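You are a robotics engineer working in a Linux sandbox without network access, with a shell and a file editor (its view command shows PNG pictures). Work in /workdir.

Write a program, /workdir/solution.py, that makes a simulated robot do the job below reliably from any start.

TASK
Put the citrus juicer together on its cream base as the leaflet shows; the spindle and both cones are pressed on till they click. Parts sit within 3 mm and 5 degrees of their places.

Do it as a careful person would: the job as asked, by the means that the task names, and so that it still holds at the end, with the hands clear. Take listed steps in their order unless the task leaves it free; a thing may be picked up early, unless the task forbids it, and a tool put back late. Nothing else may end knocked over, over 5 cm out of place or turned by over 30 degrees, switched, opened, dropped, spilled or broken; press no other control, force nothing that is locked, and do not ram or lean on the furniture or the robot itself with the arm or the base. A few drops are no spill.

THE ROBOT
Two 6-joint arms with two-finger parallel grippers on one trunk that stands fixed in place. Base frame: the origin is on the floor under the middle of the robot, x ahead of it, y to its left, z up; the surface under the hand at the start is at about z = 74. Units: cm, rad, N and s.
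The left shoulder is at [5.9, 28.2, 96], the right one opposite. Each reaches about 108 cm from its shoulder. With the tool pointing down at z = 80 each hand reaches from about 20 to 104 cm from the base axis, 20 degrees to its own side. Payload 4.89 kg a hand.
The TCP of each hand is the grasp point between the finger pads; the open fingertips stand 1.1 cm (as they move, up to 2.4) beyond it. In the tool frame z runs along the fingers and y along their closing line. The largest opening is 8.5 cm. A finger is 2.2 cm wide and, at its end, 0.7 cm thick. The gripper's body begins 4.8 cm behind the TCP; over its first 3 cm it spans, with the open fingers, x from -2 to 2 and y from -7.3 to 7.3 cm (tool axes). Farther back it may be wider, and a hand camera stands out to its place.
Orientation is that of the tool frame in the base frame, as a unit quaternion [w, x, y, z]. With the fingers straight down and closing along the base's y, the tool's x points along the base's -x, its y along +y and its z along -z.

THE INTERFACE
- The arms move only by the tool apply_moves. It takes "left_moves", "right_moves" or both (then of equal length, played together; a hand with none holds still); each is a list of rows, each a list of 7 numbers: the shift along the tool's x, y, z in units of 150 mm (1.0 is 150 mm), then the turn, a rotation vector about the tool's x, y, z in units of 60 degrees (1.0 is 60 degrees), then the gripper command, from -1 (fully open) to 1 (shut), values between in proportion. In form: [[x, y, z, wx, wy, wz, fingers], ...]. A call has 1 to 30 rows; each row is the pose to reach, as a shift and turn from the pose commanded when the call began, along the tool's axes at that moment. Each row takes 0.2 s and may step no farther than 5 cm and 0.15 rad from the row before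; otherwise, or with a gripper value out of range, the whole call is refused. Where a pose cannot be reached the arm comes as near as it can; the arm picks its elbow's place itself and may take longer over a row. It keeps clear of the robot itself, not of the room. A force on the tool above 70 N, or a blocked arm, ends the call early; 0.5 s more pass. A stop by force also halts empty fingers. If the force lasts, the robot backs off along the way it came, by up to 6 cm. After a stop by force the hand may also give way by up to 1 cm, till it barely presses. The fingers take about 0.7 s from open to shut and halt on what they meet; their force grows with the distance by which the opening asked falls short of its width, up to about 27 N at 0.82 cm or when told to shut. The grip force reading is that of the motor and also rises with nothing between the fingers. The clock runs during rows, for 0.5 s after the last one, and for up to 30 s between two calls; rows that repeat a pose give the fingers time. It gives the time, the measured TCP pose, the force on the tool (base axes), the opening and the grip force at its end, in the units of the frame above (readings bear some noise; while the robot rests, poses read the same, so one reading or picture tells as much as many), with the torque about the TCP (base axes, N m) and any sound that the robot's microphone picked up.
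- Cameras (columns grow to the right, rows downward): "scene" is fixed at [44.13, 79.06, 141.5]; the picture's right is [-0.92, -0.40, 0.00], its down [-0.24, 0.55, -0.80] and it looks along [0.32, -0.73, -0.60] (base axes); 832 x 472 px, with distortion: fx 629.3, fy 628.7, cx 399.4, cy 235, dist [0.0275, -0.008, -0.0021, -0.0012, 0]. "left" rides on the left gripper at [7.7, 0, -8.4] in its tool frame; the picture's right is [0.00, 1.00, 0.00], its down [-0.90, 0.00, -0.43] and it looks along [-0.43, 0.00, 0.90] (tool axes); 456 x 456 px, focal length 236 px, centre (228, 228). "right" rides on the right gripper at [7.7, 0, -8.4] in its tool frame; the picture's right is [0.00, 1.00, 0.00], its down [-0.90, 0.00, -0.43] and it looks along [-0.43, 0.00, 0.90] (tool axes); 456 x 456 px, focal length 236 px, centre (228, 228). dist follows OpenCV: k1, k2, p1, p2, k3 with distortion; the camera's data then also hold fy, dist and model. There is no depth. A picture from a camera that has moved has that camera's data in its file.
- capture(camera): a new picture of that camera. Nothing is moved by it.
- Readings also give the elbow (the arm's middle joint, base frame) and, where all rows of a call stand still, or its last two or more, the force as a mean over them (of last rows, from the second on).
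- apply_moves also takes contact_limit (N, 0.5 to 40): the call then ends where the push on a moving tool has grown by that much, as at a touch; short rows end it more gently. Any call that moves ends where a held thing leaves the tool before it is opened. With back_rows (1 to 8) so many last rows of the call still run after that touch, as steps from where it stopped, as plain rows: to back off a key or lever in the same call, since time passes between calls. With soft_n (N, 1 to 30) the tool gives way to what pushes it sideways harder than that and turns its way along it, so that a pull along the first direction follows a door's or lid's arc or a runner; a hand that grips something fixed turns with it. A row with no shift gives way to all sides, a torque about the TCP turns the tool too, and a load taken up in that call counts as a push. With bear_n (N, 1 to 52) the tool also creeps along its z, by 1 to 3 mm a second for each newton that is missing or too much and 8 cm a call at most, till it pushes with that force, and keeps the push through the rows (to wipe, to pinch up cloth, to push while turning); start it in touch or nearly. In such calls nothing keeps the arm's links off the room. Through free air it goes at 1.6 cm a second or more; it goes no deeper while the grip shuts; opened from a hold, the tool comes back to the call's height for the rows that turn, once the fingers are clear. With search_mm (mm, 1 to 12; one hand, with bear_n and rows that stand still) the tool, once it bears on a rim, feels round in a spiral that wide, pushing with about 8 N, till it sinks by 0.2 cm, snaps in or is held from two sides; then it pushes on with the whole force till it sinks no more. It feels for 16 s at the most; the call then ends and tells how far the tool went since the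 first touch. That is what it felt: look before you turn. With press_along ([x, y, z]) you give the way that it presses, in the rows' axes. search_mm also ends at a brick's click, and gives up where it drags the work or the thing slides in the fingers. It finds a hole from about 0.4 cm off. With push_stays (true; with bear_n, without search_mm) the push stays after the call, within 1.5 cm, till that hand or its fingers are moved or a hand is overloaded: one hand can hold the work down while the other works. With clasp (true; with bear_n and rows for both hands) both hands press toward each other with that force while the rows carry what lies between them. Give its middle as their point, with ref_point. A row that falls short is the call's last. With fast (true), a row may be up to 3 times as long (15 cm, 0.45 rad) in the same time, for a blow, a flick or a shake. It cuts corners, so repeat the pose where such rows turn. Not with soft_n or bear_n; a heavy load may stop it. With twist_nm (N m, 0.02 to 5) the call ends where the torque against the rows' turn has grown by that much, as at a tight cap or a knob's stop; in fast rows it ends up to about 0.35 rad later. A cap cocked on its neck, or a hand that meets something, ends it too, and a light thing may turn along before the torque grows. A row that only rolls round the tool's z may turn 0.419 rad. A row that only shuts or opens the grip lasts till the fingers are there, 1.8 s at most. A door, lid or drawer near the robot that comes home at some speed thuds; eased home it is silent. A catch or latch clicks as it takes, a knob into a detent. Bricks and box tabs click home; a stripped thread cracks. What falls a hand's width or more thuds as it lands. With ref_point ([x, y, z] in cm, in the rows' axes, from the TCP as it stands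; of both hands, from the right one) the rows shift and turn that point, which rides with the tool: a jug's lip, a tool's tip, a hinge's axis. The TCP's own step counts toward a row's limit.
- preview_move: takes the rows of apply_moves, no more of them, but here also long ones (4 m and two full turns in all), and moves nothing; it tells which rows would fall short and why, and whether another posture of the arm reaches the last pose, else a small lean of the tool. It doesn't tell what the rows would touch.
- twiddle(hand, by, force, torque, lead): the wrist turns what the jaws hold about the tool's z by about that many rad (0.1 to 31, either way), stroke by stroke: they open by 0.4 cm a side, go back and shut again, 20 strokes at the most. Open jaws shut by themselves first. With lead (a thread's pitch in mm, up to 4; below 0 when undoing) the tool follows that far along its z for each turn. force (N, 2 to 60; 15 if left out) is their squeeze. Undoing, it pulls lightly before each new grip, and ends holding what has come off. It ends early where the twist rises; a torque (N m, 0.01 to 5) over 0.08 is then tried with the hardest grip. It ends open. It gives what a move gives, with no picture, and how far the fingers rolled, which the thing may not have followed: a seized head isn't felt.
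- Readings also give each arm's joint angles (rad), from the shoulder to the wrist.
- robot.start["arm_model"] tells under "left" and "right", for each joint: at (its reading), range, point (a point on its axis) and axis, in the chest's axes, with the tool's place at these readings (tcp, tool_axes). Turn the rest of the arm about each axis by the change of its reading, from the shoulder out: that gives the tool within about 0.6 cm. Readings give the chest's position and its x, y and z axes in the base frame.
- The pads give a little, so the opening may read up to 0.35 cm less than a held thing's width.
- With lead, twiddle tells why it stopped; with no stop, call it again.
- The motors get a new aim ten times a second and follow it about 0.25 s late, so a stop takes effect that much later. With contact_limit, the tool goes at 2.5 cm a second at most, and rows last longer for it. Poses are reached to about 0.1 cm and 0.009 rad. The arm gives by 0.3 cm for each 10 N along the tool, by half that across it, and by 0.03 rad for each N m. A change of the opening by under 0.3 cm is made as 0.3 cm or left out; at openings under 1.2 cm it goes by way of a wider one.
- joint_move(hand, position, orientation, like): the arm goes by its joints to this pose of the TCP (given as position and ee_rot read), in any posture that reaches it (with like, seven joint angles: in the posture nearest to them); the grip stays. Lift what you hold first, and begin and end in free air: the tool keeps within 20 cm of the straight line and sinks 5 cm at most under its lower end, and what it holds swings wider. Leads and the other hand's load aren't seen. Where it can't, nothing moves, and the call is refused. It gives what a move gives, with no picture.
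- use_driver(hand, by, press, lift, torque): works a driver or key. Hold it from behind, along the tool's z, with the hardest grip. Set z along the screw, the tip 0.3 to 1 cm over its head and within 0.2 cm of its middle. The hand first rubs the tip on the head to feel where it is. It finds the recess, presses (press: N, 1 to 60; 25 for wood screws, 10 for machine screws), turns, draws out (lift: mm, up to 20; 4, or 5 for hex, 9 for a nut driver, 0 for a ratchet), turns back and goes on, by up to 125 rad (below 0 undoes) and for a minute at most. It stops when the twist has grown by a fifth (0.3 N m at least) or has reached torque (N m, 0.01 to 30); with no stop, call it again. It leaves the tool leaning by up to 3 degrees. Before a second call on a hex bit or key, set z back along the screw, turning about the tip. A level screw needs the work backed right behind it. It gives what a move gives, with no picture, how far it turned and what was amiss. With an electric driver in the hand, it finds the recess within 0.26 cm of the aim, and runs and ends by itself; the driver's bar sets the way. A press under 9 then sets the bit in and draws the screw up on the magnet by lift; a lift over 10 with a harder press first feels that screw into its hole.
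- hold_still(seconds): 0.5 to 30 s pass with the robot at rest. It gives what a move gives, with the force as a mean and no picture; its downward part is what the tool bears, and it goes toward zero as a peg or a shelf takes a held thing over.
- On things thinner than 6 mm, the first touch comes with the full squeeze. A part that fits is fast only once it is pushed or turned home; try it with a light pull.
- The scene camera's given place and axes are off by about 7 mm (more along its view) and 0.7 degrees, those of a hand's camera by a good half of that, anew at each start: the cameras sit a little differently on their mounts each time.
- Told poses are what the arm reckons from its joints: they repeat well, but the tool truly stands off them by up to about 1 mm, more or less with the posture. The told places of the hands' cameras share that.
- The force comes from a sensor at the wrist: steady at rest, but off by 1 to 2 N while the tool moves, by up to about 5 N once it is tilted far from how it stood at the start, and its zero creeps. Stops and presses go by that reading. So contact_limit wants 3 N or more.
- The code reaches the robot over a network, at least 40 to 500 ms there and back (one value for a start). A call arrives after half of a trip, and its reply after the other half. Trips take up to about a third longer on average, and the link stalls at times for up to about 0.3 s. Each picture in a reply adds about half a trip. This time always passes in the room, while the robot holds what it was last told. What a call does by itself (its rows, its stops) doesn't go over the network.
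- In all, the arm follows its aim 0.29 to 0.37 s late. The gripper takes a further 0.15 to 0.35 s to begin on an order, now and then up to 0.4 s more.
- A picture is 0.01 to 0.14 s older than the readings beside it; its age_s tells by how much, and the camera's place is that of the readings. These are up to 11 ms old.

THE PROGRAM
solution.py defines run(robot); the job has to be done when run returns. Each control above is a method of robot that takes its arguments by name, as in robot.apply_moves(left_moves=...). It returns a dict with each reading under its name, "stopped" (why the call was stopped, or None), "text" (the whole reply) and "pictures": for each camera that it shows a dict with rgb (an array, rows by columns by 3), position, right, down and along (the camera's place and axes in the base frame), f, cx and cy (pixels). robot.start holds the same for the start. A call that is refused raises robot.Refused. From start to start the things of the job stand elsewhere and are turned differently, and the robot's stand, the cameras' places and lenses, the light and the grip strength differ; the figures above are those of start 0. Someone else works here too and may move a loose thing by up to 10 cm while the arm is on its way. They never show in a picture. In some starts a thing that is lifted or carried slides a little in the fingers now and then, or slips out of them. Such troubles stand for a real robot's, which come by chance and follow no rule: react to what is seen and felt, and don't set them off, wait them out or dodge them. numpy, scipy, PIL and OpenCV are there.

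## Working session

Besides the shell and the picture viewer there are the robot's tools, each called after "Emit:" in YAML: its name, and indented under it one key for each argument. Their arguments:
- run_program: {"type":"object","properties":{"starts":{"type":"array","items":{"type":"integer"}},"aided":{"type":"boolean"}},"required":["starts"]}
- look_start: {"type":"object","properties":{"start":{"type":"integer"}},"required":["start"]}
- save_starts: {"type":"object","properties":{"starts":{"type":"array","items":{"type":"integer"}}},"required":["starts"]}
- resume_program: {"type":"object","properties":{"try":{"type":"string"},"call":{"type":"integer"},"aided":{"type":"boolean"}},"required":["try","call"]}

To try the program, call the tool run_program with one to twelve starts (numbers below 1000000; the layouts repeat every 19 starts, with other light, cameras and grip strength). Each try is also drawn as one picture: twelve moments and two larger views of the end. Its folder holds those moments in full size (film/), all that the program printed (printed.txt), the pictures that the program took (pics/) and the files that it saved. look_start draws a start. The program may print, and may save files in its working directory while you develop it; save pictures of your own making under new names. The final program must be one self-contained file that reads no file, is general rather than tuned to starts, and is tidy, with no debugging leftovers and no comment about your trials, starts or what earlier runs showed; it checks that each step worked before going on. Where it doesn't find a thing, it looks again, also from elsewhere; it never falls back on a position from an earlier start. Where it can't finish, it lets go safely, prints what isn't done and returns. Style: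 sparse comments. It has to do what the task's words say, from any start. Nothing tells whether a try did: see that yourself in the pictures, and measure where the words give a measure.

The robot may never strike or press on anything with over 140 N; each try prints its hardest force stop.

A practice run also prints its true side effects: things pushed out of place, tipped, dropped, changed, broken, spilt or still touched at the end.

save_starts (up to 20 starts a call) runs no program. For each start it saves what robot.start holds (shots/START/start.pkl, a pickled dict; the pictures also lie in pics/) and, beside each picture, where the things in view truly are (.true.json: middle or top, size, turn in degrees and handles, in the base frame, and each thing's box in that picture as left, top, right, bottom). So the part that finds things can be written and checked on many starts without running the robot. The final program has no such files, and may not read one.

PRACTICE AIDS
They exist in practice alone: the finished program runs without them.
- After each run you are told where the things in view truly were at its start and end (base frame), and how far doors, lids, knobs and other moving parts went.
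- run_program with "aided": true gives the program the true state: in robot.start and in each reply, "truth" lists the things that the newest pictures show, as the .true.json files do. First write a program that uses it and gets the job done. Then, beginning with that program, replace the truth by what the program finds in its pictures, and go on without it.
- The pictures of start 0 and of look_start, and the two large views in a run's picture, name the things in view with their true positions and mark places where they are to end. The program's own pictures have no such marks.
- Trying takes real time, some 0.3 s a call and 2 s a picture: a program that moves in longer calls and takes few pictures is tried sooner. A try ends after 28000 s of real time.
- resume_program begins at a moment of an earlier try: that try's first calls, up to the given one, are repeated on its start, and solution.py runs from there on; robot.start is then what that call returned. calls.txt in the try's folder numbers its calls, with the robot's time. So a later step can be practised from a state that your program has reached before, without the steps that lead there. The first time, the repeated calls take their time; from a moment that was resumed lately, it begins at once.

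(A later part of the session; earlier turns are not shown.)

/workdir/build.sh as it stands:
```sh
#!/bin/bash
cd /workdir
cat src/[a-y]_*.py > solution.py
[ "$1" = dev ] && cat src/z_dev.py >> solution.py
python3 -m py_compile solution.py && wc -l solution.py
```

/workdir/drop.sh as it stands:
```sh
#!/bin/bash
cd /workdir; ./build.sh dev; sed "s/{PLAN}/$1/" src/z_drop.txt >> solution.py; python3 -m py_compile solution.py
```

```bash
cd /workdir && cat src/c_vision.py src/d_fit.py src/e_find.py
```

```text
class View:
    """One picture of a hand camera, with its edge and colour features."""

    def __init__(self, picture, tool, gap, mount):
        self.told = Pose(np.array(picture["position"], float),
                         np.column_stack([picture["right"], picture["down"], picture["along"]]))
        self.focal = picture["f"]
        self.centre = np.array([picture["cx"], picture["cy"]]) - 0.5
        self.tool, self.gap, self.mount = tool, gap, mount
        rgb = picture["rgb"].astype(np.float32)
        self.size = rgb.shape[:2]
        red, green, blue = cv2.split(cv2.GaussianBlur(rgb, (0, 0), 0.6))
        total = red + green + blue + 30
        self.colour = cv2.merge([np.log(total), (red - blue) / total, (2 * green - red - blue) / total])
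        light = total / cv2.GaussianBlur(total, (0, 0), 12)
        self.features = cv2.merge([light, 3 * self.colour[..., 1], 2 * self.colour[..., 2]])
        dx, dy = (cv2.Sobel(self.features, cv2.CV_32F, *order, scale=1 / 8) for order in ((1, 0), (0, 1)))
        self.tensor = cv2.merge([(dx * dx).sum(2), (dx * dy).sum(2), (dy * dy).sum(2)])
        self.free = self.outside_fingers()
        self.colour -= self.wood_colour()

    def camera(self, mount=None):
        mount = self.mount if mount is None else mount
        return self.told @ Pose(mount[:3], turn(mount[3:]))

    def project(self, points, mount=None):
        local = self.camera(mount).inverse @ points
        return local[..., :2] / np.maximum(local[..., 2:], 0.5) * self.focal + self.centre

    def outside_fingers(self):
        mask = np.ones(self.size, np.uint8)
        for hull in finger_hulls(self.gap):
            cv2.fillConvexPoly(mask, cv2.convexHull(self.project(self.tool @ hull).astype(np.int32)), 0)
        margin = 7 if self.mount.any() else 25
        mask = cv2.erode(mask, np.ones((margin, margin), np.uint8))
        return np.pad(mask[3:-3, 3:-3], 3).astype(np.float32)

    def wood_colour(self):
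        colours = self.colour[self.free > 0][::7]
        colours = colours[(colours[:, 1] > 0.14) & (colours[:, 1] < 0.32) & (np.abs(colours[:, 2]) < 0.05)]
        return np.median(colours, 0) if len(colours) else 0

    def likeness(self, colour, tolerance=(0.3, 0.05, 0.05)):
        difference = (self.colour - np.float32(colour)) / np.float32(tolerance)
        return np.exp(-0.5 * (difference ** 2).sum(2)) * self.free

    @staticmethod
    def sample(image, pixels):
        flat = pixels.reshape(-1, pixels.shape[-2], 2).astype(np.float32)
        values = cv2.remap(image, flat, None, cv2.INTER_LINEAR)
        return values.reshape(pixels.shape[:-1] + image.shape[2:])

    def sees(self, pixels):
        return self.sample(self.free, pixels) > 0.9

    def edge_strength(self, pixels, normals):
        """From 0 to 1: how clearly an edge with this normal runs through each pixel."""
        xx, xy, yy = np.moveaxis(self.sample(self.tensor, pixels), -1, 0)
        nx, ny = normals[..., 0], normals[..., 1]
        across = np.maximum(xx * nx * nx + 2 * xy * nx * ny + yy * ny * ny, 0)
        strength = np.maximum(np.sqrt(across) - 1.5 * np.sqrt(np.maximum(xx + yy - across, 0)), 0)
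        return strength / (strength + 0.04)

    def nearest_edges(self, pixels, normals, reach):
        """The signed distance along each normal to the likeliest edge, and its weight."""
        steps = np.arange(-reach - 1.5, reach + 1.6, 0.5)
        line = pixels[:, None] + steps[:, None] * normals[:, None]
        side = normals[:, None, ::-1] * [1, -1]
        profile = sum(self.sample(self.features, line + k * side) for k in (-1, 0, 1)) / 3
        slope = np.linalg.norm(profile[:, 2:] - profile[:, :-2], axis=2)
        before, here, after = slope[:, :-2], slope[:, 1:-1], slope[:, 2:]
        steps = steps[2:-2]
        peaks = np.sqrt(here) * (here >= before) * (here > after) * np.exp(-(steps / reach) ** 2)
        pick = np.arange(len(pixels)), peaks.argmax(1)
        a, b, c = before[pick], here[pick], after[pick]
        distance = steps[pick[1]] + 0.25 * np.clip((c - a) / np.maximum(2 * b - a - c, 1e-6), -1, 1)
        return distance, (peaks[pick] > 0) * b ** 2 / (b ** 2 + 0.05 ** 2)


def outline(view, shape, pose, cover=()):
    """The shape's visible edge points, with their pixels and normals in the view."""
    eye = view.camera().p
    points, tangents = shape.edges(pose.inverse @ eye)
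    seen = ~hidden(pose @ points, eye, cover)
    points, tangents = points[seen], tangents[seen]
    pixels = view.project(pose @ points)
    normals = unit(view.project(pose @ (points + 0.02 * tangents)) - pixels)[:, ::-1] * [1, -1]
    return points, pixels, normals


def matches(view, shape, pose, reach, cover=()):
    """Model points, the image edges found for them, the edges' normals and their weights."""
    points, pixels, normals = outline(view, shape, pose, cover)
    if not len(points):
        return points, pixels, normals, np.zeros(0)
    distance, weight = view.nearest_edges(pixels, normals, reach)
    return points, pixels + distance[:, None] * normals, normals, weight * view.sees(pixels)


def shifted(pose, frame, change):
    return frame @ Pose(change[:3], turn(change[3:])) @ frame.inverse @ pose


def search(view, shape, pose, frame, span, cover=()):
    """The pose with the clearest edges, within `span` (cm and rad along the frame's axes) of the given one."""
    points, _, normals = outline(view, shape, pose, cover)
    if len(points) < 10:
        return pose
    every = 1 + len(points) // 160
    local, normals = frame.inverse @ pose @ points[::every], normals[::every]
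    step = 1.4 * np.linalg.norm(view.camera().p - frame.p) / view.focal
    steps = np.repeat([step, step / np.linalg.norm(local, axis=1).max()], 3)
    while np.prod(2 * np.ceil(span / steps) + 1) > 14000:
        steps *= 1.1
    axes = [np.linspace(-s, s, int(2 * n + 1)) for s, n in zip(span, np.ceil(span / steps))]
    changes = np.stack(np.meshgrid(*axes), -1).reshape(-1, 6)
    pixels = view.project(frame @ (local @ turn(changes[:, 3:]).transpose(0, 2, 1) + changes[:, None, :3]))
    seen = view.sees(pixels)
    scores = (view.edge_strength(pixels, normals) * seen).sum(1) / (seen.sum(1) + 0.1 * len(local))
    scores -= 0.03 * ((changes / np.maximum(span, 1e-9)) ** 2).max(1)
    return shifted(pose, frame, changes[scores.argmax()])


def refine(views, shape, pose, frame, spread, cover=(), guess=None):
    """Fits the pose to the edges; `spread` is how far it may be expected to stray from the guess."""
    free = np.flatnonzero(spread)
    ways = np.diag(spread)[free]
    guess = pose if guess is None else guess
    offset = frame.inverse @ pose @ guess.inverse @ frame
    change = np.r_[offset.p, Rotation.from_matrix(offset.R).as_rotvec()]

    def misfit(step):
        total = change + step @ ways
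        trial, terms = shifted(guess, frame, total), [total[free] / ways.sum(1)]
        for view, (points, found, normals, weight) in zip(views, edges):
            errors = ((view.project(trial @ points) - found) * normals).sum(1)
            terms.append(errors / (1 + (errors / 0.4) ** 2) ** 0.3 * weight * 8 / np.sqrt(weight.sum() + 10))
        return np.concatenate(terms)

    for reach in (2.5, 2.0, 1.5, 1.5):
        edges = [matches(view, shape, pose, reach, cover) for view in views]
        change += least_squares(misfit, np.zeros(len(free)), ftol=1e-4).x @ ways
        pose = shifted(guess, frame, change)
    return pose


def support(view, shape, pose, cover=()):
    """How strongly and evenly edges run along the visible outline, and the share of it that is in view."""
    _, pixels, normals = outline(view, shape, pose, cover)
    seen = view.sees(pixels) if len(pixels) else np.zeros(1, bool)
    if seen.sum() < 10:
        return 0.0, 0.0
    return np.sqrt(view.edge_strength(pixels, normals)[seen]).mean() ** 2, seen.mean()


def evidence(views, shape, pose, cover=()):
    """How much of the outline runs along edges, less how much does not."""
    total = 0.0
    for view in views:
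        _, pixels, normals = outline(view, shape, pose, cover)
        if len(pixels):
            total += ((np.sqrt(view.edge_strength(pixels, normals)) - 0.45) * view.sees(pixels)).sum()
    return total


GRID = np.stack(np.meshgrid(np.arange(38, 118, 0.5), np.arange(-70, 70, 0.5), [TABLE], indexing="ij"), -1)[:, :, 0]
ANY_SHADE = (0.8, 0.06, 0.05)  # colour tolerance for a part whose lit side is not known


def resting(name, place, tilt, azimuth):
    """The pose of a part that lies on the counter with its middle over this place."""
    pose = tipped(np.zeros(3), tilt, azimuth)
    lowest = (pose @ SHAPES[name].cloud())[:, 2].min()
    return pose + level(place - pose @ (SHAPES[name].height / 2 * UP)) + (TABLE - lowest) * UP


def patches(view, like, inside, around, count=5):
    """Scores and places on the counter where a colour covers the inside points and not those around."""
    fill, spill = (sum(view.sample(like, view.project(GRID + point)) for point in points) / len(points)
                   for points in (inside, around))
    score = fill - 0.7 * spill
    peaks = np.argwhere((score == cv2.dilate(score, np.ones((7, 7), np.uint8))) & (score > 0.15))
    return sorted(((score[i, j], GRID[i, j]) for i, j in peaks), key=lambda patch: -patch[0])[:count]


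def probes(name):
    return np.vstack([r * circle(np.arange(0, 360, 45)) + z * UP for r, z in PARTS[name].probes])


def round_patches(view, name, like):
    r, z = PARTS[name].probes[-1]
    around = (1.3 * r + 2.2) * circle(np.arange(0, 360, 45)) + z * UP
    return [place for _, place in patches(view, like, probes(name), around)]


def search_upright(view, shape, place, span, cover):
    """The upright pose with the clearest edges near this place, with any blades turned to match."""
    spin = 0.13 * (shape is SHAPES["paddle"])
    poses = [upright(*place, yaw) for yaw in (range(0, 120, 15) if spin else [0])]
    poses = [search(view, shape, pose, pose, [*span, 0, 0, spin], cover) for pose in poses]
    pose = max(poses, key=lambda pose: support(view, shape, pose, cover)[0])
    return refine([view], shape, pose, pose, [*span, 0, 0, spin], cover)


def standing_guesses(view, name, others):
    shape, foot = SHAPES[name], upright(0, 0, 0)
    span = 1.0 + (shape.radius > 5)
    if name == "spindle":
        shape, foot = Group([(SHAPES["block"], foot), (shape, IN_BLOCK)]), IN_BLOCK
    for place in round_patches(view, name, view.likeness(PARTS[name].colour)):
        pose = search_upright(view, shape, place, [span, span, 0], others)
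        yield pose @ foot, *support(view, shape, pose, others)


def bar_patches(view, like):
    """Places on the counter where a colour forms a bar, each with its heading."""
    found, best = [], []
    for azimuth in range(0, 180, 10):
        bar = np.linspace(-4.5, 4.5, 7)[:, None] * circle(azimuth) + UP
        around = np.vstack([bar + side * circle(azimuth + 90) for side in (-2, 2)])
        found += [(score, place, azimuth) for score, place in patches(view, like, bar, around)]
    for _, place, azimuth in sorted(found, key=lambda bar: -bar[0]):
        if all(np.linalg.norm(place - other) > 3 for other, _ in best):
            best.append((place, azimuth))
    return best[:5]


def askew_guesses(view, name, others):
    """Poses of a part that has toppled, leans on something or has left its holder."""
    shape, tilts, like = SHAPES[name], PARTS[name].tumbles, view.likeness(PARTS[name].colour, ANY_SHADE)
    if name == "spindle":
        starts = [(place, tilts, (azimuth, azimuth + 180)) for place, azimuth in bar_patches(view, like)]
        starts += [(place, [0], [0]) for place in round_patches(view, name, like)]
    else:
        starts = [(place, tilts, range(0, 360, 30)) for place in round_patches(view, name, like)]
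    for place, tilts, azimuths in starts:
        poses = [resting(name, place, tilt, azimuth) for tilt, azimuth in product(tilts, azimuths)]
        poses = [search(view, shape, pose, middle(name, pose), [2, 2, 0, 0, 0, 0.26], others) for pose in poses]
        for pose in sorted(poses, key=lambda pose: -evidence([view], shape, pose, others))[:4]:
            yield refine_askew([view], name, pose, others)


def middle(name, pose):
    return upright(*pose @ (SHAPES[name].height / 2 * UP), heading(pose.R[:, 2]))


def refine_askew(views, name, pose, cover):
    """One view tells little about height and tilt, so those are kept nearly as guessed."""
    slack = 1.0 if len(views) > 1 else 0.15
    return refine(views, SHAPES[name], pose, middle(name, pose), [1, 1, slack, slack / 4, slack / 4, 0.2], cover)


def colour_match(view, name, pose):
    pixels = view.project(pose @ probes(name))
    seen = view.sees(pixels)
    like = view.likeness(PARTS[name].colour, ANY_SHADE) if pose.tilt > 45 else view.likeness(PARTS[name].colour)
    return view.sample(like, pixels)[seen].mean() if seen.sum() > 3 else 0.0


def plausible(name, pose, others):
    """Whether a part can rest like this, above the counter and outside the other solids."""
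    points = pose @ np.vstack([SHAPES[name].cloud(), SHAPES[name].height / 2 * UP])
    fits_in = pose.tilt > 0 and SHAPES[name].radius < 5
    return TABLE - 0.7 < points[:, 2].min() < TABLE + 4 and all(
        shape.distance(place.inverse @ points, fits_in).min() > -1 for shape, place in others)


def spot(views, name, others):
    """The likeliest pose of a part that stands on the counter, or None."""
    best, found = 0, None
    for view in views:
        for pose, strength, share in standing_guesses(view, name, others):
            colour = colour_match(view, name, pose)
            score = strength * share * min(colour, 0.5)
            if strength > PARTS[name].contrast and share > 0.55 and colour > 0.2 and score > best:
                if plausible(name, pose, others):
                    best, found = score, pose
    return found


def shows(views, name, pose, others):
    """Whether each of the views bears this pose out."""
    strength, share = np.min([support(view, SHAPES[name], pose, others) for view in views], 0)
    colour = min(colour_match(view, name, pose) for view in views)
    return strength > PARTS[name].contrast and share > 0.55 and colour > 0.2 and plausible(name, pose, others)


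def spot_askew(views, name, others):
    """The likeliest pose of a part that lies or leans somewhere in all of these views, or None."""
    poses = [refine_askew(views, name, pose, others) for view in views for pose in askew_guesses(view, name, others)]
    return max((pose for pose in poses if shows(views, name, pose, others)),
               key=lambda pose: evidence(views, SHAPES[name], pose, others), default=None)


def track(view, name, guess, span, spread, cover=(), frame=None):
    """The part's pose near the guess, or None if the picture doesn't bear it out."""
    shape, frame = SHAPES[name], guess if frame is None else frame
    pose = refine([view], shape, search(view, shape, guess, frame, span, cover), frame, spread, cover, guess)
    return pose if support(view, shape, pose, cover)[0] > 0.6 * PARTS[name].contrast else None


def spot_on_top(view, name, seat, cover):
    """The pose of a part that lies on the stack, seated or askew, or None."""
    shape, spin = SHAPES[name], float(name == "paddle")
    level_pose = search_upright(view, shape, seat.p, [0.3, 0.3, 0.5], cover)
    poses = []
    for tilt, azimuth in [] if name == "spindle" else [(0, 0), *product((8, 16, 24), range(0, 360, 45))]:
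        pose = Pose(seat.p + 2 * UP, turn(np.radians(tilt) * circle(azimuth)) @ level_pose.R)
        poses.append(search(view, shape, pose, upright(*pose.p), [2, 2, 2, 0, 0, 0], cover))
    poses = [level_pose] + sorted(poses, key=lambda pose: -support(view, shape, pose, cover)[0])[:4]
    poses = [refine([view], shape, pose, pose, [0.3, 0.3, 0.4, 0.05, 0.05, 0.2 * spin], cover) for pose in poses]
    strengths = [support(view, shape, pose, cover)[0] * (colour_match(view, name, pose) > 0.15) for pose in poses]
    return poses[np.argmax(strengths)] if max(strengths) > max(0.8 * PARTS[name].contrast, 0.24) else None


def with_handle(views, jug):
    """The jug's pose, turned to where a pale bar stands out from it."""
    headings = np.arange(0, 360, 2.0)
    bar = HANDLE_BAR[:, :1] * circle(headings)[:, None] + HANDLE_BAR[:, 1:] * UP
    points = jug @ (bar + np.array([-1.3, 0, 1.3])[:, None, None, None] * circle(headings + 90)[:, None])
    score = 0
    for view in views:
        pixels = view.project(points)
        left, centre, right = np.where(view.sees(pixels), view.sample(view.colour, pixels)[..., 1], np.nan)
        paler = np.nan_to_num(np.clip(np.fmin(left, right) - centre, 0, 0.1))
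        score += paler.mean(1) + paler.min(1)
    return jug @ upright(0, 0, 0, headings[np.argmax(score + np.roll(score, 1) + np.roll(score, -1))])


def calibrate(views, base):
    """The camera's mount error and the base's pose that together fit all these views, or None."""
    shape, guess = SHAPES["base"], base
    poses = []
    for view in views:
        pose = search(view, shape, base, base, [2, 2, 0.8, 0, 0, 0])
        poses.append(refine([view], shape, pose, pose, [1, 1, 1, 0.03, 0.03, 0]))

    def misfit(values):
        errors = [((view.project(guess @ points + values[6:], values[:6]) - found) * normals).sum(1) * weight
                  for view, (points, found, normals, weight) in zip(views, edges)]
        return np.concatenate(errors + [values / [1, 1, 1, 0.03, 0.03, 0.03, 3, 3, 0.05]])

    values = np.zeros(9)
    for reach in (2.0, 2.5, 2.0, 1.5, 1.5):
        edges = [matches(view, shape, pose, reach) for view, pose in zip(views, poses)]
        values = least_squares(misfit, values, loss="cauchy", f_scale=0.5, x_scale="jac").x
        base = guess + values[6:]
        poses = [base] * len(views)
        for view in views:
            view.mount = values[:6]
    if all(support(view, shape, base)[0] > PARTS["base"].contrast for view in views):
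        return values[:6], base
    return None
```

```bash
cd /workdir && cat src/f_arm.py src/g_room.py src/z_dev.py src/z_drop.txt; cat tmp/ed.py tmp/dev.py
```

```text
class Mishap(Exception):
    """An attempt went wrong in a way that another attempt may mend."""


class Unfinished(Exception):
    """The job cannot go on."""


@dataclass
class Posture:
    pan: np.ndarray  # heading of the arm's plane
    stretch: np.ndarray  # from the shoulder to the wrist
    twist: np.ndarray  # angle of the last joint
    balls: np.ndarray  # centres of balls that fill wrist and forearm
    possible: np.ndarray


class Arm:
    REACH = 81.0
    TWIST = 165
    GIRTHS = np.array([4.6, 4.6, 6.1, 6.1, 5.5, 5.5, 5.5])

    def __init__(self, robot, name):
        self.robot, self.name = robot, name
        self.side = 1 if name == "left" else -1
        self.shoulder = np.array([6.0, 42.0 * self.side, 96.0])
        self.rest = Pose(np.array([45.0, 52.0 * self.side, 106.0]), pointing(10 * self.side))
        self.mount = np.zeros(6)
        self.command = -1.0
        self.clicked = False
        self.read(robot.start)

    def read(self, reply):
        w, x, y, z = reply[f"{self.name}_ee_rot"]
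        self.pose = Pose(np.array(reply[f"{self.name}_position"], float), Rotation.from_quat([x, y, z, w]).as_matrix())
        self.gap = reply[f"{self.name}_finger_gap"]
        self.force = np.array(reply[f"{self.name}_ft_force"], float)
        self.clicked |= "snap" in reply["text"]

    def posture(self, poses):
        """How the arm stands at each of these poses."""
        p, axes = np.array([pose.p for pose in poses]), np.array([pose.R for pose in poses])
        x, z = axes[..., 0], axes[..., 2]
        hand = p - 24.2 * z
        away = np.maximum(np.linalg.norm(level(hand - self.shoulder), axis=1), 14)
        pan = heading(hand - self.shoulder) + self.side * np.degrees(np.arcsin(13.55 / away))
        across = circle(pan + 90)
        link = unit(np.cross(z, across))
        inner, outer = hand - 10 * link, hand - 10 * link + 13.55 * self.side * across
        stretch, back = np.linalg.norm(self.shoulder - outer, axis=1), unit(self.shoulder - outer)
        bend = np.arccos(np.clip((stretch ** 2 - 270) / (78.4 * stretch), -1, 1))[:, None]
        forearm = np.cos(bend) * back + np.sin(bend) * np.cross(across, back)
        balls = np.stack([hand - 5 * link, inner - 2 * link, (inner + outer) / 2, outer + self.side * across,
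                          outer + 7 * forearm, outer + 14 * forearm, outer + 22 * forearm], 1)
        twist = np.degrees(np.arctan2((np.cross(link, x) * z).sum(1), -(link * x).sum(1)))
        camera = np.linalg.norm(balls[:, 2:] - (p + axes @ HAND_CAMERA)[:, None], axis=2).min(1)
        possible = (stretch > 25) & (stretch < self.REACH) & (np.abs(twist) < self.TWIST) & (camera > 10.5)
        return Posture(pan, stretch, twist, balls, possible)

    def attitude(self, pose):
        """The tool's lean as a rotation vector, and its roll, counted so that it never passes the wrist's stop."""
        swing = unit(np.cross(-UP, pose.R[:, 2])) * np.arccos(np.clip(-pose.R[2, 2], -1, 1))
        pan = self.posture([pose]).pan[0]
        return np.r_[swing, np.radians(pan + wrap(heading(-turn(-swing) @ pose.R[:, 0]) - pan))]

    def between(self, start, goal, step):
        a, b = self.attitude(start), self.attitude(goal)
        angle = np.linalg.norm((b - a)[:3]) + abs(b[3] - a[3])
        count = int(max(np.linalg.norm(goal.p - start.p) / step, angle / 0.12)) + 1
        shares = np.arange(1, count + 1)[:, None] / count
        places, attitudes = start.p + shares * (goal.p - start.p), a + shares * (b - a)
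        axes = turn(attitudes[:, :3]) @ turn(attitudes[:, 3:] * UP) @ pointing(0)
        return [Pose(p, R) for p, R in zip(places, axes)]

    def send(self, poses, **options):
        steps = [self.pose.inverse @ pose for pose in poses]
        rows = [np.r_[step.p / 15, Rotation.from_matrix(step.R).as_rotvec() * 3 / np.pi, self.command].tolist()
                for step in steps]
        reply = self.robot.apply_moves(**{f"{self.name}_moves": rows}, **options)
        self.read(reply)
        if "left the tool" in (reply["stopped"] or ""):
            raise Mishap("it slipped out of the hand")
        return reply["stopped"]

    def move(self, goal, step=4.0, **options):
        """Goes straight toward the goal and tells why it stopped early, if it did."""
        poses = self.between(self.pose, goal, step)
        for first in range(0, len(poses), 20):
            stopped = self.send(poses[first:first + 20], **options)
            if stopped:
                return stopped
        return None

    def go(self, goal, step=4.0, **options):
        stopped = self.move(goal, step, **options)
        if stopped or np.linalg.norm(self.pose.p - goal.p) > 0.8:
            raise Mishap(stopped or "the arm fell short")

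    def grip(self, gap):
        self.command = float(np.clip(1 - gap / 4.25, -1, 1))
        self.send([self.pose])

    def look(self):
        return View(self.robot.capture(camera=self.name)["pictures"][self.name], self.pose, self.gap, self.mount)

    def leaning(self, pose, least=0):
        """This pose, leant outward no more than the reach calls for."""
        axis = circle(heading(pose.p - self.shoulder) - 90)
        poses = [Pose(pose.p, turn(np.radians(angle) * axis) @ pose.R) for angle in range(least, least + 36, 5)]
        return poses[np.argmin(np.maximum(self.posture(poses).stretch, self.REACH - 1.5))]

    def viewpoints(self, veer=0):
        """Poses from which the camera takes in this arm's side of the counter; `veer` turns and shifts them."""
        return [Pose(np.array([x - abs(veer) / 10, y * self.side - veer / 5, z]), pointing(yaw * self.side + veer, lean))
                for x, y, z, yaw, lean in ((66, 36, 112, 0, 8), (84, 30, 108, 0, 15), (84, 10, 108, -20, 15),
                                           (60, 6, 112, 0, 0))]


class Room:
    """Where things stand, and ways for an arm that keep clear of them."""

    MARGIN = 1.5

    def __init__(self):
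        self.poses = {}
        self.stack = ["base"]
        self.tried = []  # grasps made so far, each as a part's name and the tool's pose
        self.clutter = np.full(GRID.shape[:2], 50, np.float32)
        self.counter = np.ones(GRID.shape[:2], bool)

    def solids(self, without=()):
        solids = [(SHAPES[name], pose) for name, pose in self.poses.items() if name not in without]
        if "jug" in self.poses and ("jug" not in without or "jug" in self.stack):
            solids += [(SHAPES["handle"], self.poses["jug"] @ place) for place in HANDLE_PLACES]
        return solids

    def around(self, name):
        """The solids beside a part that stands as it was laid out."""
        return self.solids((name, "block") if name == "spindle" else (name,))

    def stack_shape(self):
        base = self.poses["base"]
        return Group([(SHAPES[name], base.inverse @ self.poses[name]) for name in self.stack])

    def move_stack(self, base):
        shift = base.p - self.poses["base"].p
        for name in self.stack:
            self.poses[name] += shift

    def seat(self, name, yaw=LEAFLET_HEADING):
        x, y, z = self.poses["base"].p
        return upright(x, y, z + PARTS[name].seat, yaw)

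    def on_stack(self, pose):
        return np.linalg.norm(level(pose.p - self.poses["base"].p)) < 6 and pose.p[2] > TABLE + 5

    def headroom(self, target):
        """How far above its target a part is carried in or out."""
        if self.on_stack(target):
            return max(self.poses[name].p[2] + SHAPES[name].height for name in self.stack) + 2 - target.p[2]
        return 4.5 if 0.3 < target.p[2] - TABLE < 1 and target.tilt < 20 else 2.0

    def neighbour(self, name):
        """The loose part that is most in the way of this one, or None."""
        points = self.poses[name] @ SHAPES[name].cloud()
        gaps = {other: SHAPES[other].distance(self.poses[other].inverse @ points).min()
                for other in ORDER if other not in (name, "spindle", *self.stack)}
        return min((other for other in gaps if gaps[other] < 12), key=gaps.get, default=None)

    def before(self, name):
        """The room as it will be when this part's turn comes."""
        room = copy(self)
        room.stack = ["base"] + ORDER[:ORDER.index(name)]
        room.poses = {**self.poses, **{part: self.seat(part) for part in room.stack}}
        return room

    def map_counter(self, views):
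        """Marks the bare wood, and the leaflet and whatever else stands along the back."""
        cells = GRID.reshape(-1, 3)
        drums = [(Shape([(0, 0), (shape.radius + 1, 0), (shape.radius + 1, shape.height + 1), (0, shape.height + 1)]),
                  pose) for shape, pose in self.solids()]
        votes = np.zeros(GRID.shape[:2])
        for view in views:
            pixels = view.project(GRID)
            seen = view.sees(pixels) & ~hidden(cells, view.camera().p, drums).reshape(votes.shape)
            wood = view.sample(view.likeness((0, 0, 0), (0.8, 0.045, 0.02)), pixels) > 0.4
            votes += seen * np.where(wood, -1.5, 1)
        other = cv2.morphologyEx((votes > 0).astype(np.uint8), cv2.MORPH_OPEN, np.ones((7, 7), np.uint8))
        self.counter = cv2.distanceTransform(1 - other, cv2.DIST_L2, 5) > 20
        _, labels = cv2.connectedComponents(other * (GRID[..., 0] > 70))
        back = (labels > 0) & np.isin(labels, labels[GRID[..., 0] > 112])
        self.clutter = np.minimum(0.5 * cv2.distanceTransform((~back).astype(np.uint8), cv2.DIST_L2, 5), 50)

    def free_place(self, name):
        """An open place on the counter, within easy reach and near the part."""
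        places = GRID[self.counter & (np.abs(GRID[..., 0] - 64) < 12) & (np.abs(GRID[..., 1]) < 40)]
        if not len(places):
            raise Unfinished("there is no free place on the counter")
        free = np.min([shape.distance(pose.inverse @ (places + UP)) for shape, pose in self.solids((name,))], 0)
        far = np.linalg.norm(places - self.poses[name].p, axis=1)
        return places[np.argmax(np.minimum(free, SHAPES[name].radius + 9) - 0.05 * far)]

    def clearance(self, arm, poses, balls, without=()):
        """For each pose, how far the arm and these balls on its tool stay from everything; -inf if it can't be."""
        posture = arm.posture(poses)
        points = np.hstack([np.array([pose @ balls[:, :3] for pose in poses]), posture.balls])
        radii = np.r_[balls[:, 3], arm.GIRTHS]
        cells = np.clip((points - GRID[0, 0])[..., 1::-1] * 2, 0, np.array(GRID.shape[1::-1]) - 1)
        distance = np.maximum(View.sample(self.clutter, cells), points[..., 2] - TABLE - 28)
        for shape, pose in self.solids(without):
            distance = np.minimum(distance, shape.distance(pose.inverse @ points, hollow=True))
        above = (points[..., 2] - radii > TABLE + np.where(radii < 1.5, -0.3, 0.7)).all(1)
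        return np.where(posture.possible & above, (distance - radii).min(1), -np.inf)

    def vantage(self, arm, place, height, veer):
        """The lowest clear pose over a place, from this height on."""
        axes = pointing(heading(place - arm.shoulder) + veer)
        poses = [arm.leaning(Pose(place + z * UP, axes)) for z in np.arange(height, 42, 2)]
        return poses[np.argmax(self.clearance(arm, poses, hand_balls(8.5)) > 2)]

    def route(self, arm, goal, balls, without=()):
        """The lowest way to the goal that rises, crosses and sinks clear of everything."""
        lifts = [arm.pose + height * UP for height in range(16)]
        start = lifts[np.argmax(self.clearance(arm, lifts, balls, without) > 0.3)]

        def passable(way, margin):
            poses = [pose for a, b in zip(way, way[1:]) for pose in arm.between(a, b, 2.0)]
            return self.clearance(arm, poses, balls, without).min() > margin

        def climbs(end, height):
            free = self.clearance(arm, [end], balls, without)[0]
            outward, inward = unit(level(end.p - self.poses["base"].p)), unit(level(arm.shoulder - end.p))
            for lean, aside, back in product((False, True), (0, 3, 6), (0, 6, 12)) if free > 0 else [(True, 0, 0)]:
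                top = end + aside * outward + back * inward + (height - end.p[2]) * UP
                way = [end, end + aside * outward, arm.leaning(top) if lean else top]
                if passable(way, min(self.MARGIN, free - 0.2)):
                    yield way

        for height in np.arange(max(start.p[2], goal.p[2]), 125, 2.5):
            for up, down in product(islice(climbs(start, height), 3), islice(climbs(goal, height), 3)):
                if passable([up[-1], down[-1]], self.MARGIN - 0.2):
                    return up + down[::-1]
        raise Mishap("there is no clear way")


@dataclass
class Plan:
    cost: float
    arm: Arm
    grasp: Pose  # the tool in the part's frame
    target: Pose  # where the part is to go


def grasps_of(name, pose, target):
    """Ways to take a part as it rests and to leave it at the target, each as the tool's pose in the part's frame."""
    part, lying = PARTS[name], pose.tilt > 45
    pads = np.vstack(finger_hulls(part.width)[:2])
    heights = (part.tips, 4, 2, 0, 9) if name == "spindle" and target.tilt > 45 else (part.tips,)
    yaws = heading(pose.inverse.R @ UP) + np.array([0, 180]) if lying else np.arange(0, 360, 10)
    for tips, yaw, lean in product(heights, yaws, range(-150, 151, 5) if lying else range(-45, 46, 5)):
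        axes, angle = pointing(yaw, lean), np.radians(lean)
        height = tips + 1.1 * abs(np.sin(angle)) + 0.8 * max(np.cos(angle), 0)
        tool = pose @ Pose(height * UP - (fingertip(part.width) - 0.8) * axes[:, 2], axes)
        grasp = pose.inverse @ (tool + max(TABLE + 0.2 - (tool @ pads)[:, 2].min(), 0) * UP)
        if tool.tilt > 114 and (target @ grasp).tilt > 114:
            yield grasp


def rise(name, pose, tool):
    """How far the hand has to rise for its fingertips to be clear of the part."""
    tips = tool @ hand_balls(PARTS[name].width)[:2, :3]
    return (pose @ SHAPES[name].cloud())[:, 2].max() - tips[:, 2].min() + 2


def plan_move(room, arms, name, target):
    """The easiest arm, grasp and heading for taking the part to the target, or None."""
    part, pose = PARTS[name], room.poses[name]
    balls, spins = hand_balls(part.width + OPENING), np.arange(0, 360, 10)

    def effort(arm, tools, place, height):
        without = (name, *room.stack) if room.on_stack(place) else (name,)
        poses = [tool + share * height * UP for share in (0, 0.5, 1) for tool in tools]
        free = room.clearance(arm, poses, balls, without).reshape(3, -1).min(0)
        posture = arm.posture(poses[-len(tools):])
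        cost = 12 * np.maximum(2.5 - free, 0) + 3 * np.maximum(posture.stretch - 77, 0) + np.abs(posture.twist) / 25
        return np.where(free > 0.3, cost + [(180 - tool.tilt) / 2 for tool in tools], np.inf)

    def repeats(tool):
        return sum(other == name and np.linalg.norm(tool.p - old.p) < 2 and np.trace(tool.R.T @ old.R) > 2.9
                   for other, old in room.tried)

    grasps = list(grasps_of(name, pose, target))
    if not grasps:
        return None
    tools = [pose @ grasp for grasp in grasps]
    height = rise(name, pose, max(tools, key=lambda tool: tool.tilt)) + 3
    takes = [(cost + 5 * repeats(tool), arm, grasp) for arm in arms
             for cost, tool, grasp in zip(effort(arm, tools, pose, height), tools, grasps)]
    targets = [Pose(target.p, turn(np.radians(spin) * UP) @ target.R) for spin in spins]
    askew = np.abs(wrap(spins)) / 3 * (target.tilt > 45)
    if part.period and room.on_stack(target):
        askew = 25 * (spins % part.period != 0)
    best = Plan(np.inf, None, None, None)
    for cost, arm, grasp in sorted(takes, key=lambda take: take[0]):
        if cost >= best.cost:
            break
        costs = cost + askew + effort(arm, [place @ grasp for place in targets], target, room.headroom(target))
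        if costs.min() < best.cost:
            best = Plan(costs.min(), arm, grasp, targets[costs.argmin()])
    return best if best.arm else None


# ---- dev only
import pickle, sys, traceback
NAME={'juicer base':'base','juice jug':'jug','fine sieve':'sieve','pulp basket':'basket','pulp paddle':'paddle','dome lid':'lid','drive spindle':'spindle','small cone':'small cone','large cone':'large cone','spindle block':'block'}
class Spy:
    def __init__(s,r): s.r=r; s.start=r.start; s.T={}; s.log=[]; s.n=0; s.job=None; s.note(r.start,'start',{})
    def note(s,o,n,k):
        for t in o.get('truth',None) or []:
            if t['name'] in NAME: s.T[NAME[t['name']]]=t
        f=sys._getframe(); st=[]; part=None
        while f:
            st.append(f.f_code.co_name)
            if f.f_code.co_name =='persist': part=f.f_locals.get('name')
            f=f.f_back
        e={k_:v for k_,v in o.items() if k_ not in('truth','arm_model') and (k_!='pictures' or n=='capture')}
        e.update(call=n,n=s.n,args={a:b for a,b in k.items() if not a.endswith('moves')},T=dict(s.T),stack=[x for x in st[2:st.index('run') if 'run' in st else 2]],part=part)
        if s.job: e['poses']={a:(b.p.copy(),b.R.copy()) for a,b in s.job.room.poses.items()}; e['mounts']={a.name:a.mount for a in s.job.arms}; e['seated']=list(s.job.room.stack); l=s.job.load; e['load']=l and (l.name,l.held.p,l.held.R,l.arm.name,l.origin.p,l.origin.R)
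        s.log.append(e); s.n+=1
    @property
    def Refused(s): return s.r.Refused
    def __getattr__(s,n):
        def f(**k):
            o=getattr(s.r,n)(**k); s.note(o,n,k); return o
        return f
_run=run; _init=Job.__init__
def run(robot):
    spy=Spy(robot)
    def init(self,r): _init(self,r); spy.job=self
    Job.__init__=init
    try: _run(spy)
    except Exception: traceback.print_exc(file=sys.stdout,limit=-4)
    finally: pickle.dump((spy.log,spy.job.room.clutter,spy.job.room.counter),open('log.pkl','wb'))

# ---- dev only: the hand lets go of parts on purpose, to practise the recovery
DROP = {PLAN}
_bring=Job.bring
def bring(self,target):
    load=self.load; arm=load.arm
    if not hasattr(self,'rng'): self.rng=np.random.default_rng(int(abs(self.room.poses['base'].p[0])*1e5)%100000)
    if DROP.get(load.name) and self.room.on_stack(target) and load.origin.tilt<20:
        (lo,hi),tilt,*n=DROP.pop(load.name); rng=self.rng
        if n and n[0]>1: DROP[load.name]=((lo,hi),tilt,n[0]-1)
        goal=target@load.held.inverse+(self.room.headroom(target)+0.5)*UP
        top=arm.pose+(goal.p[2]-arm.pose.p[2])*UP; u=rng.uniform(lo,hi)
        p=arm.pose+min(u,1)*(top.p-arm.pose.p)+max(u-1,0)*(goal.p-top.p)
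        self.follow(arm,arm.leaning(p))
        arm.move(Pose(arm.pose.p,turn(np.radians(rng.uniform(0.3,1)*tilt)*circle(heading(arm.pose.p-arm.shoulder)-90+rng.uniform(-90,90)))@arm.pose.R))
        arm.grip(arm.gap+1); arm.grip(0)
        raise Mishap('dev drop')
    return _bring(self,target)
Job.bring=bring
def sub(path, a, b, n=1):
    s=open(path).read(); assert s.count(a)==n,(path,a,s.count(a)); open(path,'w').write(s.replace(a,b))
def between(path,a,b,new):
    s=open(path).read(); i=s.index(a); j=s.index(b,i) if b else len(s); open(path,'w').write(s[:i]+new+s[j:])
import pickle,glob,numpy as np,cv2,sys,os,re
os.chdir('/workdir')
for f in sorted(glob.glob('src/[a-y]_*.py')): exec(compile(open(f).read(),f,'exec'))
np.set_printoptions(precision=2,suppress=True,linewidth=160)
NAME={'juicer base':'base','juice jug':'jug','fine sieve':'sieve','pulp basket':'basket','pulp paddle':'paddle','dome lid':'lid','drive spindle':'spindle','small cone':'small cone','large cone':'large cone','spindle block':'block'}
def tpose(t):
    c=np.array(t['centre'],float); a=circle(t['yaw'])
    if t['name']=='juice jug': c-=2.2*a
    if t['name']=='pulp paddle': c-=1.12*a
    return upright(c[0],c[1],t['foot_top_z'][0] if t['tilt']==0 else c[2]-t['size'][2]/2,t['yaw'])
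def rundir(r):
    return r if os.path.isdir(r) else sorted(glob.glob(f'runs/*_start{r}'))[-1] if '_' not in str(r) else 'runs/'+r
def load(r):
    L=pickle.load(open(rundir(str(r))+'/log.pkl','rb'))[0]
    for a,b in zip(L,L[1:]):
        for k in a:
            if k.startswith(('left_','right_')) and k not in b: b[k]=a[k]
    return L
def tool(e,h):
    w,x,y,z=e[h+'_ee_rot']; return Pose(np.array(e[h+'_position'],float),Rotation.from_quat([x,y,z,w]).as_matrix())
def view(e,m=None):
    h=e['args']['camera']; return View(e['pictures'][h],tool(e,h),e[h+'_finger_gap'],e['mounts'][h] if m is None else m)
def rgb(e): return e['pictures'][e['args']['camera']]['rgb']
def job_at(L,n):
    class R: start=L[n]
    j=Job(R); e=L[n]
    j.room.poses={k:Pose(*v) for k,v in e['poses'].items()}; j.room.stack=list(e['seated'])
    for a in j.arms: a.mount=e['mounts'][a.name]
    if e['load']: l=e['load']; j.load=Load(l[0],j.arms[l[3]=='right'],Pose(*l[1:3]),Pose(*l[4:]))
    return j
def sheet(ims,nc,name='tmp/m.png'):
    ims=list(ims)
    while len(ims)%nc: ims.append(ims[0]*0)
    cv2.imwrite(name,np.vstack([np.hstack(ims[i:i+nc]) for i in range(0,len(ims),nc)]))
def overlay(v,shape,pose,S=470,label='',marg=1.25,col=(0,0,255),rgb=None,cover=()):
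    X,u,_=outline(v,shape,pose,cover); ok=v.sees(u)
    lo,hi=np.maximum(u.min(0),0),np.minimum(u.max(0),456); c=(lo+hi)/2; s=S/(max(hi-lo)*marg+8)
    Mx=np.array([[-s,0,S/2+s*c[0]],[0,-s,S/2+s*c[1]]])
    im=cv2.warpAffine(np.ascontiguousarray(rgb[...,::-1]),Mx,(S,S),flags=cv2.INTER_CUBIC)
    for p,k in zip(u@Mx[:,:2].T+Mx[:,2],ok): cv2.circle(im,tuple(int(x*16) for x in p),16,col if k else (255,0,0),-1,cv2.LINE_AA,4)
    cv2.putText(im,label,(4,14),0,0.5,(0,255,255),1); return im
def extra(e): return [l[:90] for l in e['text'].split('\n') if l and not l.startswith(('t:','left_','right_','chest','left j','right j'))]
```

```bash
cd /workdir && ./drop.sh "{'spindle':((0.3,1.2),8),'large cone':((0.6,1.2),20),'small cone':((0.6,1.2),20,2)}"
```

```text
1374 solution.py
```

Emit:
run_program:
  starts: [39,41,38,36]
  aided: true

```text
start 39: the program ran to its end; ended at 791 s after 427 calls; force stops 0; side effects: none; picture: runs/018_start39/film.png
truly, at the start (base frame, cm): juicer base middle [76.2, 11.5, 78.6], turned -89.0 degrees; juice jug middle [91.3, 42.2, 77.2], turned 82.0 degrees; fine sieve middle [73.9, 30.1, 75.2], turned -90.0 degrees; pulp basket middle [59.5, -6.1, 75.7], turned -99.0 degrees; pulp paddle middle [72.6, -34.6, 75.6], turned 16.0 degrees; dome lid middle [91.2, -11.5, 79.0], turned 27.0 degrees; drive spindle middle [59.4, 36.8, 80.0], turned -58.0 degrees; small cone middle [85.7, 25.7, 75.8], turned -22.0 degrees; large cone middle [93.2, 8.6, 76.8], turned -85.0 degrees; spindle block middle [59.4, 36.8, 75.7], turned -58.0 degrees
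truly, at the end (base frame, cm): juicer base middle [76.2, 11.5, 78.6], turned -89.0 degrees; juice jug middle [76.1, 9.3, 84.2], turned -93.0 degrees; fine sieve middle [76.2, 11.5, 86.7], turned -100.0 degrees; pulp basket middle [76.2, 11.4, 88.0], turned -78.0 degrees; pulp paddle middle [77.1, 12.0, 88.7], turned 29.0 degrees; dome lid middle [76.2, 11.4, 93.9], turned 47.0 degrees; large cone middle [76.2, 11.5, 93.4], turned -41.0 degrees; spindle block middle [59.6, 36.0, 75.7], turned -60.0 degrees
spindle: dev drop
small cone: dev drop
small cone: dev drop
large cone: dev drop
lid: it is not where it was

start 41: the program ran to its end; ended at 970 s after 512 calls; force stops 0; side effects: none; picture: runs/018_start41/film.png
truly, at the start (base frame, cm): juicer base middle [81.0, 10.0, 78.6], turned -90.0 degrees; juice jug middle [94.5, 39.1, 77.2], turned 4.0 degrees; fine sieve middle [73.1, 27.3, 75.2], turned 90.0 degrees; pulp basket middle [77.8, -10.0, 75.7], turned 158.0 degrees; pulp paddle middle [71.5, -29.6, 75.6], turned 24.0 degrees; dome lid middle [98.2, -16.0, 79.0], turned -64.0 degrees; drive spindle middle [78.2, 40.9, 80.0], turned -99.0 degrees; small cone middle [100.6, 4.0, 75.8], turned 56.0 degrees; large cone middle [95.2, 24.2, 76.8], turned 170.0 degrees; spindle block middle [78.2, 40.9, 75.7], turned -99.0 degrees
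truly, at the end (base frame, cm): juicer base middle [75.7, 11.1, 78.6], turned -90.0 degrees; juice jug middle [75.7, 8.9, 84.2], turned -90.0 degrees; fine sieve middle [75.7, 11.1, 86.7], turned 79.0 degrees; pulp basket middle [75.7, 11.0, 88.0], turned 178.0 degrees; pulp paddle middle [76.6, 11.6, 88.7], turned 32.0 degrees; dome lid middle [75.6, 11.0, 93.9], turned -44.0 degrees; drive spindle middle [75.7, 11.1, 86.5], turned 41.0 degrees; small cone middle [75.7, 11.1, 92.2], turned 48.0 degrees; large cone middle [75.7, 11.1, 93.4], turned 75.0 degrees
spindle: dev drop
small cone: dev drop
small cone: dev drop
large cone: dev drop

start 38: the program ran to its end; ended at 999 s after 541 calls; force stops 0; side effects: none; picture: runs/018_start38/film.png
truly, at the start (base frame, cm): juicer base middle [76.0, 5.0, 78.6], turned -90.0 degrees; juice jug middle [87.1, 27.2, 77.2], turned -86.0 degrees; fine sieve middle [67.4, 24.4, 75.2], turned -112.0 degrees; pulp basket middle [78.0, -12.5, 75.7], turned -69.0 degrees; pulp paddle middle [66.9, -31.0, 75.6], turned 151.0 degrees; dome lid middle [88.5, -30.8, 79.0], turned -174.0 degrees; drive spindle middle [72.1, 40.1, 80.0], turned -83.0 degrees; small cone middle [50.1, -17.5, 75.8], turned 115.0 degrees; large cone middle [89.9, 3.3, 76.8], turned 24.0 degrees; spindle block middle [72.1, 40.1, 75.7], turned -83.0 degrees
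truly, at the end (base frame, cm): juicer base middle [76.0, 5.0, 78.6], turned -90.0 degrees; juice jug middle [76.1, 2.9, 84.2], turned -87.0 degrees; fine sieve middle [76.0, 5.0, 86.7], turned -132.0 degrees; pulp basket middle [76.1, 4.9, 88.0], turned -110.0 degrees; pulp paddle middle [75.0, 5.5, 88.7], turned 150.0 degrees; dome lid middle [76.0, 5.0, 93.9], turned -144.0 degrees; large cone middle [76.0, 5.0, 93.4], turned -30.0 degrees; spindle block middle [72.5, 39.6, 75.7], turned -87.0 degrees
spindle: dev drop
small cone: dev drop
small cone: dev drop
large cone: dev drop

start 36: the program ran to its end; ended at 1517 s after 670 calls; force stops 0; side effects: none; picture: runs/018_start36/film.png
truly, at the start (base frame, cm): juicer base middle [80.3, 5.1, 78.6], turned -93.0 degrees; juice jug middle [90.0, 38.5, 77.2], turned 81.0 degrees; fine sieve middle [80.5, 22.5, 75.2], turned -90.0 degrees; pulp basket middle [82.8, -14.6, 75.7], turned -86.0 degrees; pulp paddle middle [75.7, -35.5, 75.6], turned 0.0 degrees; dome lid middle [103.2, -32.9, 79.0], turned -116.0 degrees; drive spindle middle [75.1, 40.4, 80.0], turned -80.0 degrees; small cone middle [66.5, -7.9, 75.8], turned -84.0 degrees; large cone middle [61.5, 4.1, 76.8], turned -131.0 degrees; spindle block middle [75.1, 40.4, 75.7], turned -80.0 degrees
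truly, at the end (base frame, cm): juicer base middle [80.3, 5.1, 78.6], turned -93.0 degrees; juice jug middle [80.3, 2.9, 84.2], turned -91.0 degrees; fine sieve middle [80.3, 5.1, 86.7], turned -110.0 degrees; pulp basket middle [80.3, 5.1, 88.0], turned -96.0 degrees; pulp paddle middle [81.3, 5.7, 88.7], turned 30.0 degrees; dome lid middle [103.2, -32.9, 79.0], turned -116.0 degrees; small cone middle [80.3, 5.1, 92.2], turned 1.0 degrees; large cone middle [73.5, -3.8, 76.2], turned 85.0 degrees; spindle block middle [75.2, 40.4, 75.7], turned -79.0 degrees
spindle: dev drop
small cone: dev drop
small cone: dev drop
small cone: stopped in row 12 (left hand): the force on the tool changed by as much as was asked; the commanded pose now lies on the row's line, as far along as the tool got
large cone: dev drop
large cone: it cannot be taken from where it is
large cone: it cannot be taken from where it is
large cone: it cannot be taken from where it is
large cone: it cannot be taken from where it is
large cone: it cannot be taken from where it is
large cone: it cannot be taken from where it is
large cone: it cannot be taken from where it is
large cone: it cannot be taken from where it is
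large cone: it cannot be taken from where it is
large cone: it cannot be taken from where it is
large cone: it cannot be taken from where it is
large cone: it cannot be taken from where it is
large cone: it cannot be taken from where it is
Stopped: the large cone would not go on. Not put on: large cone, lid.
```

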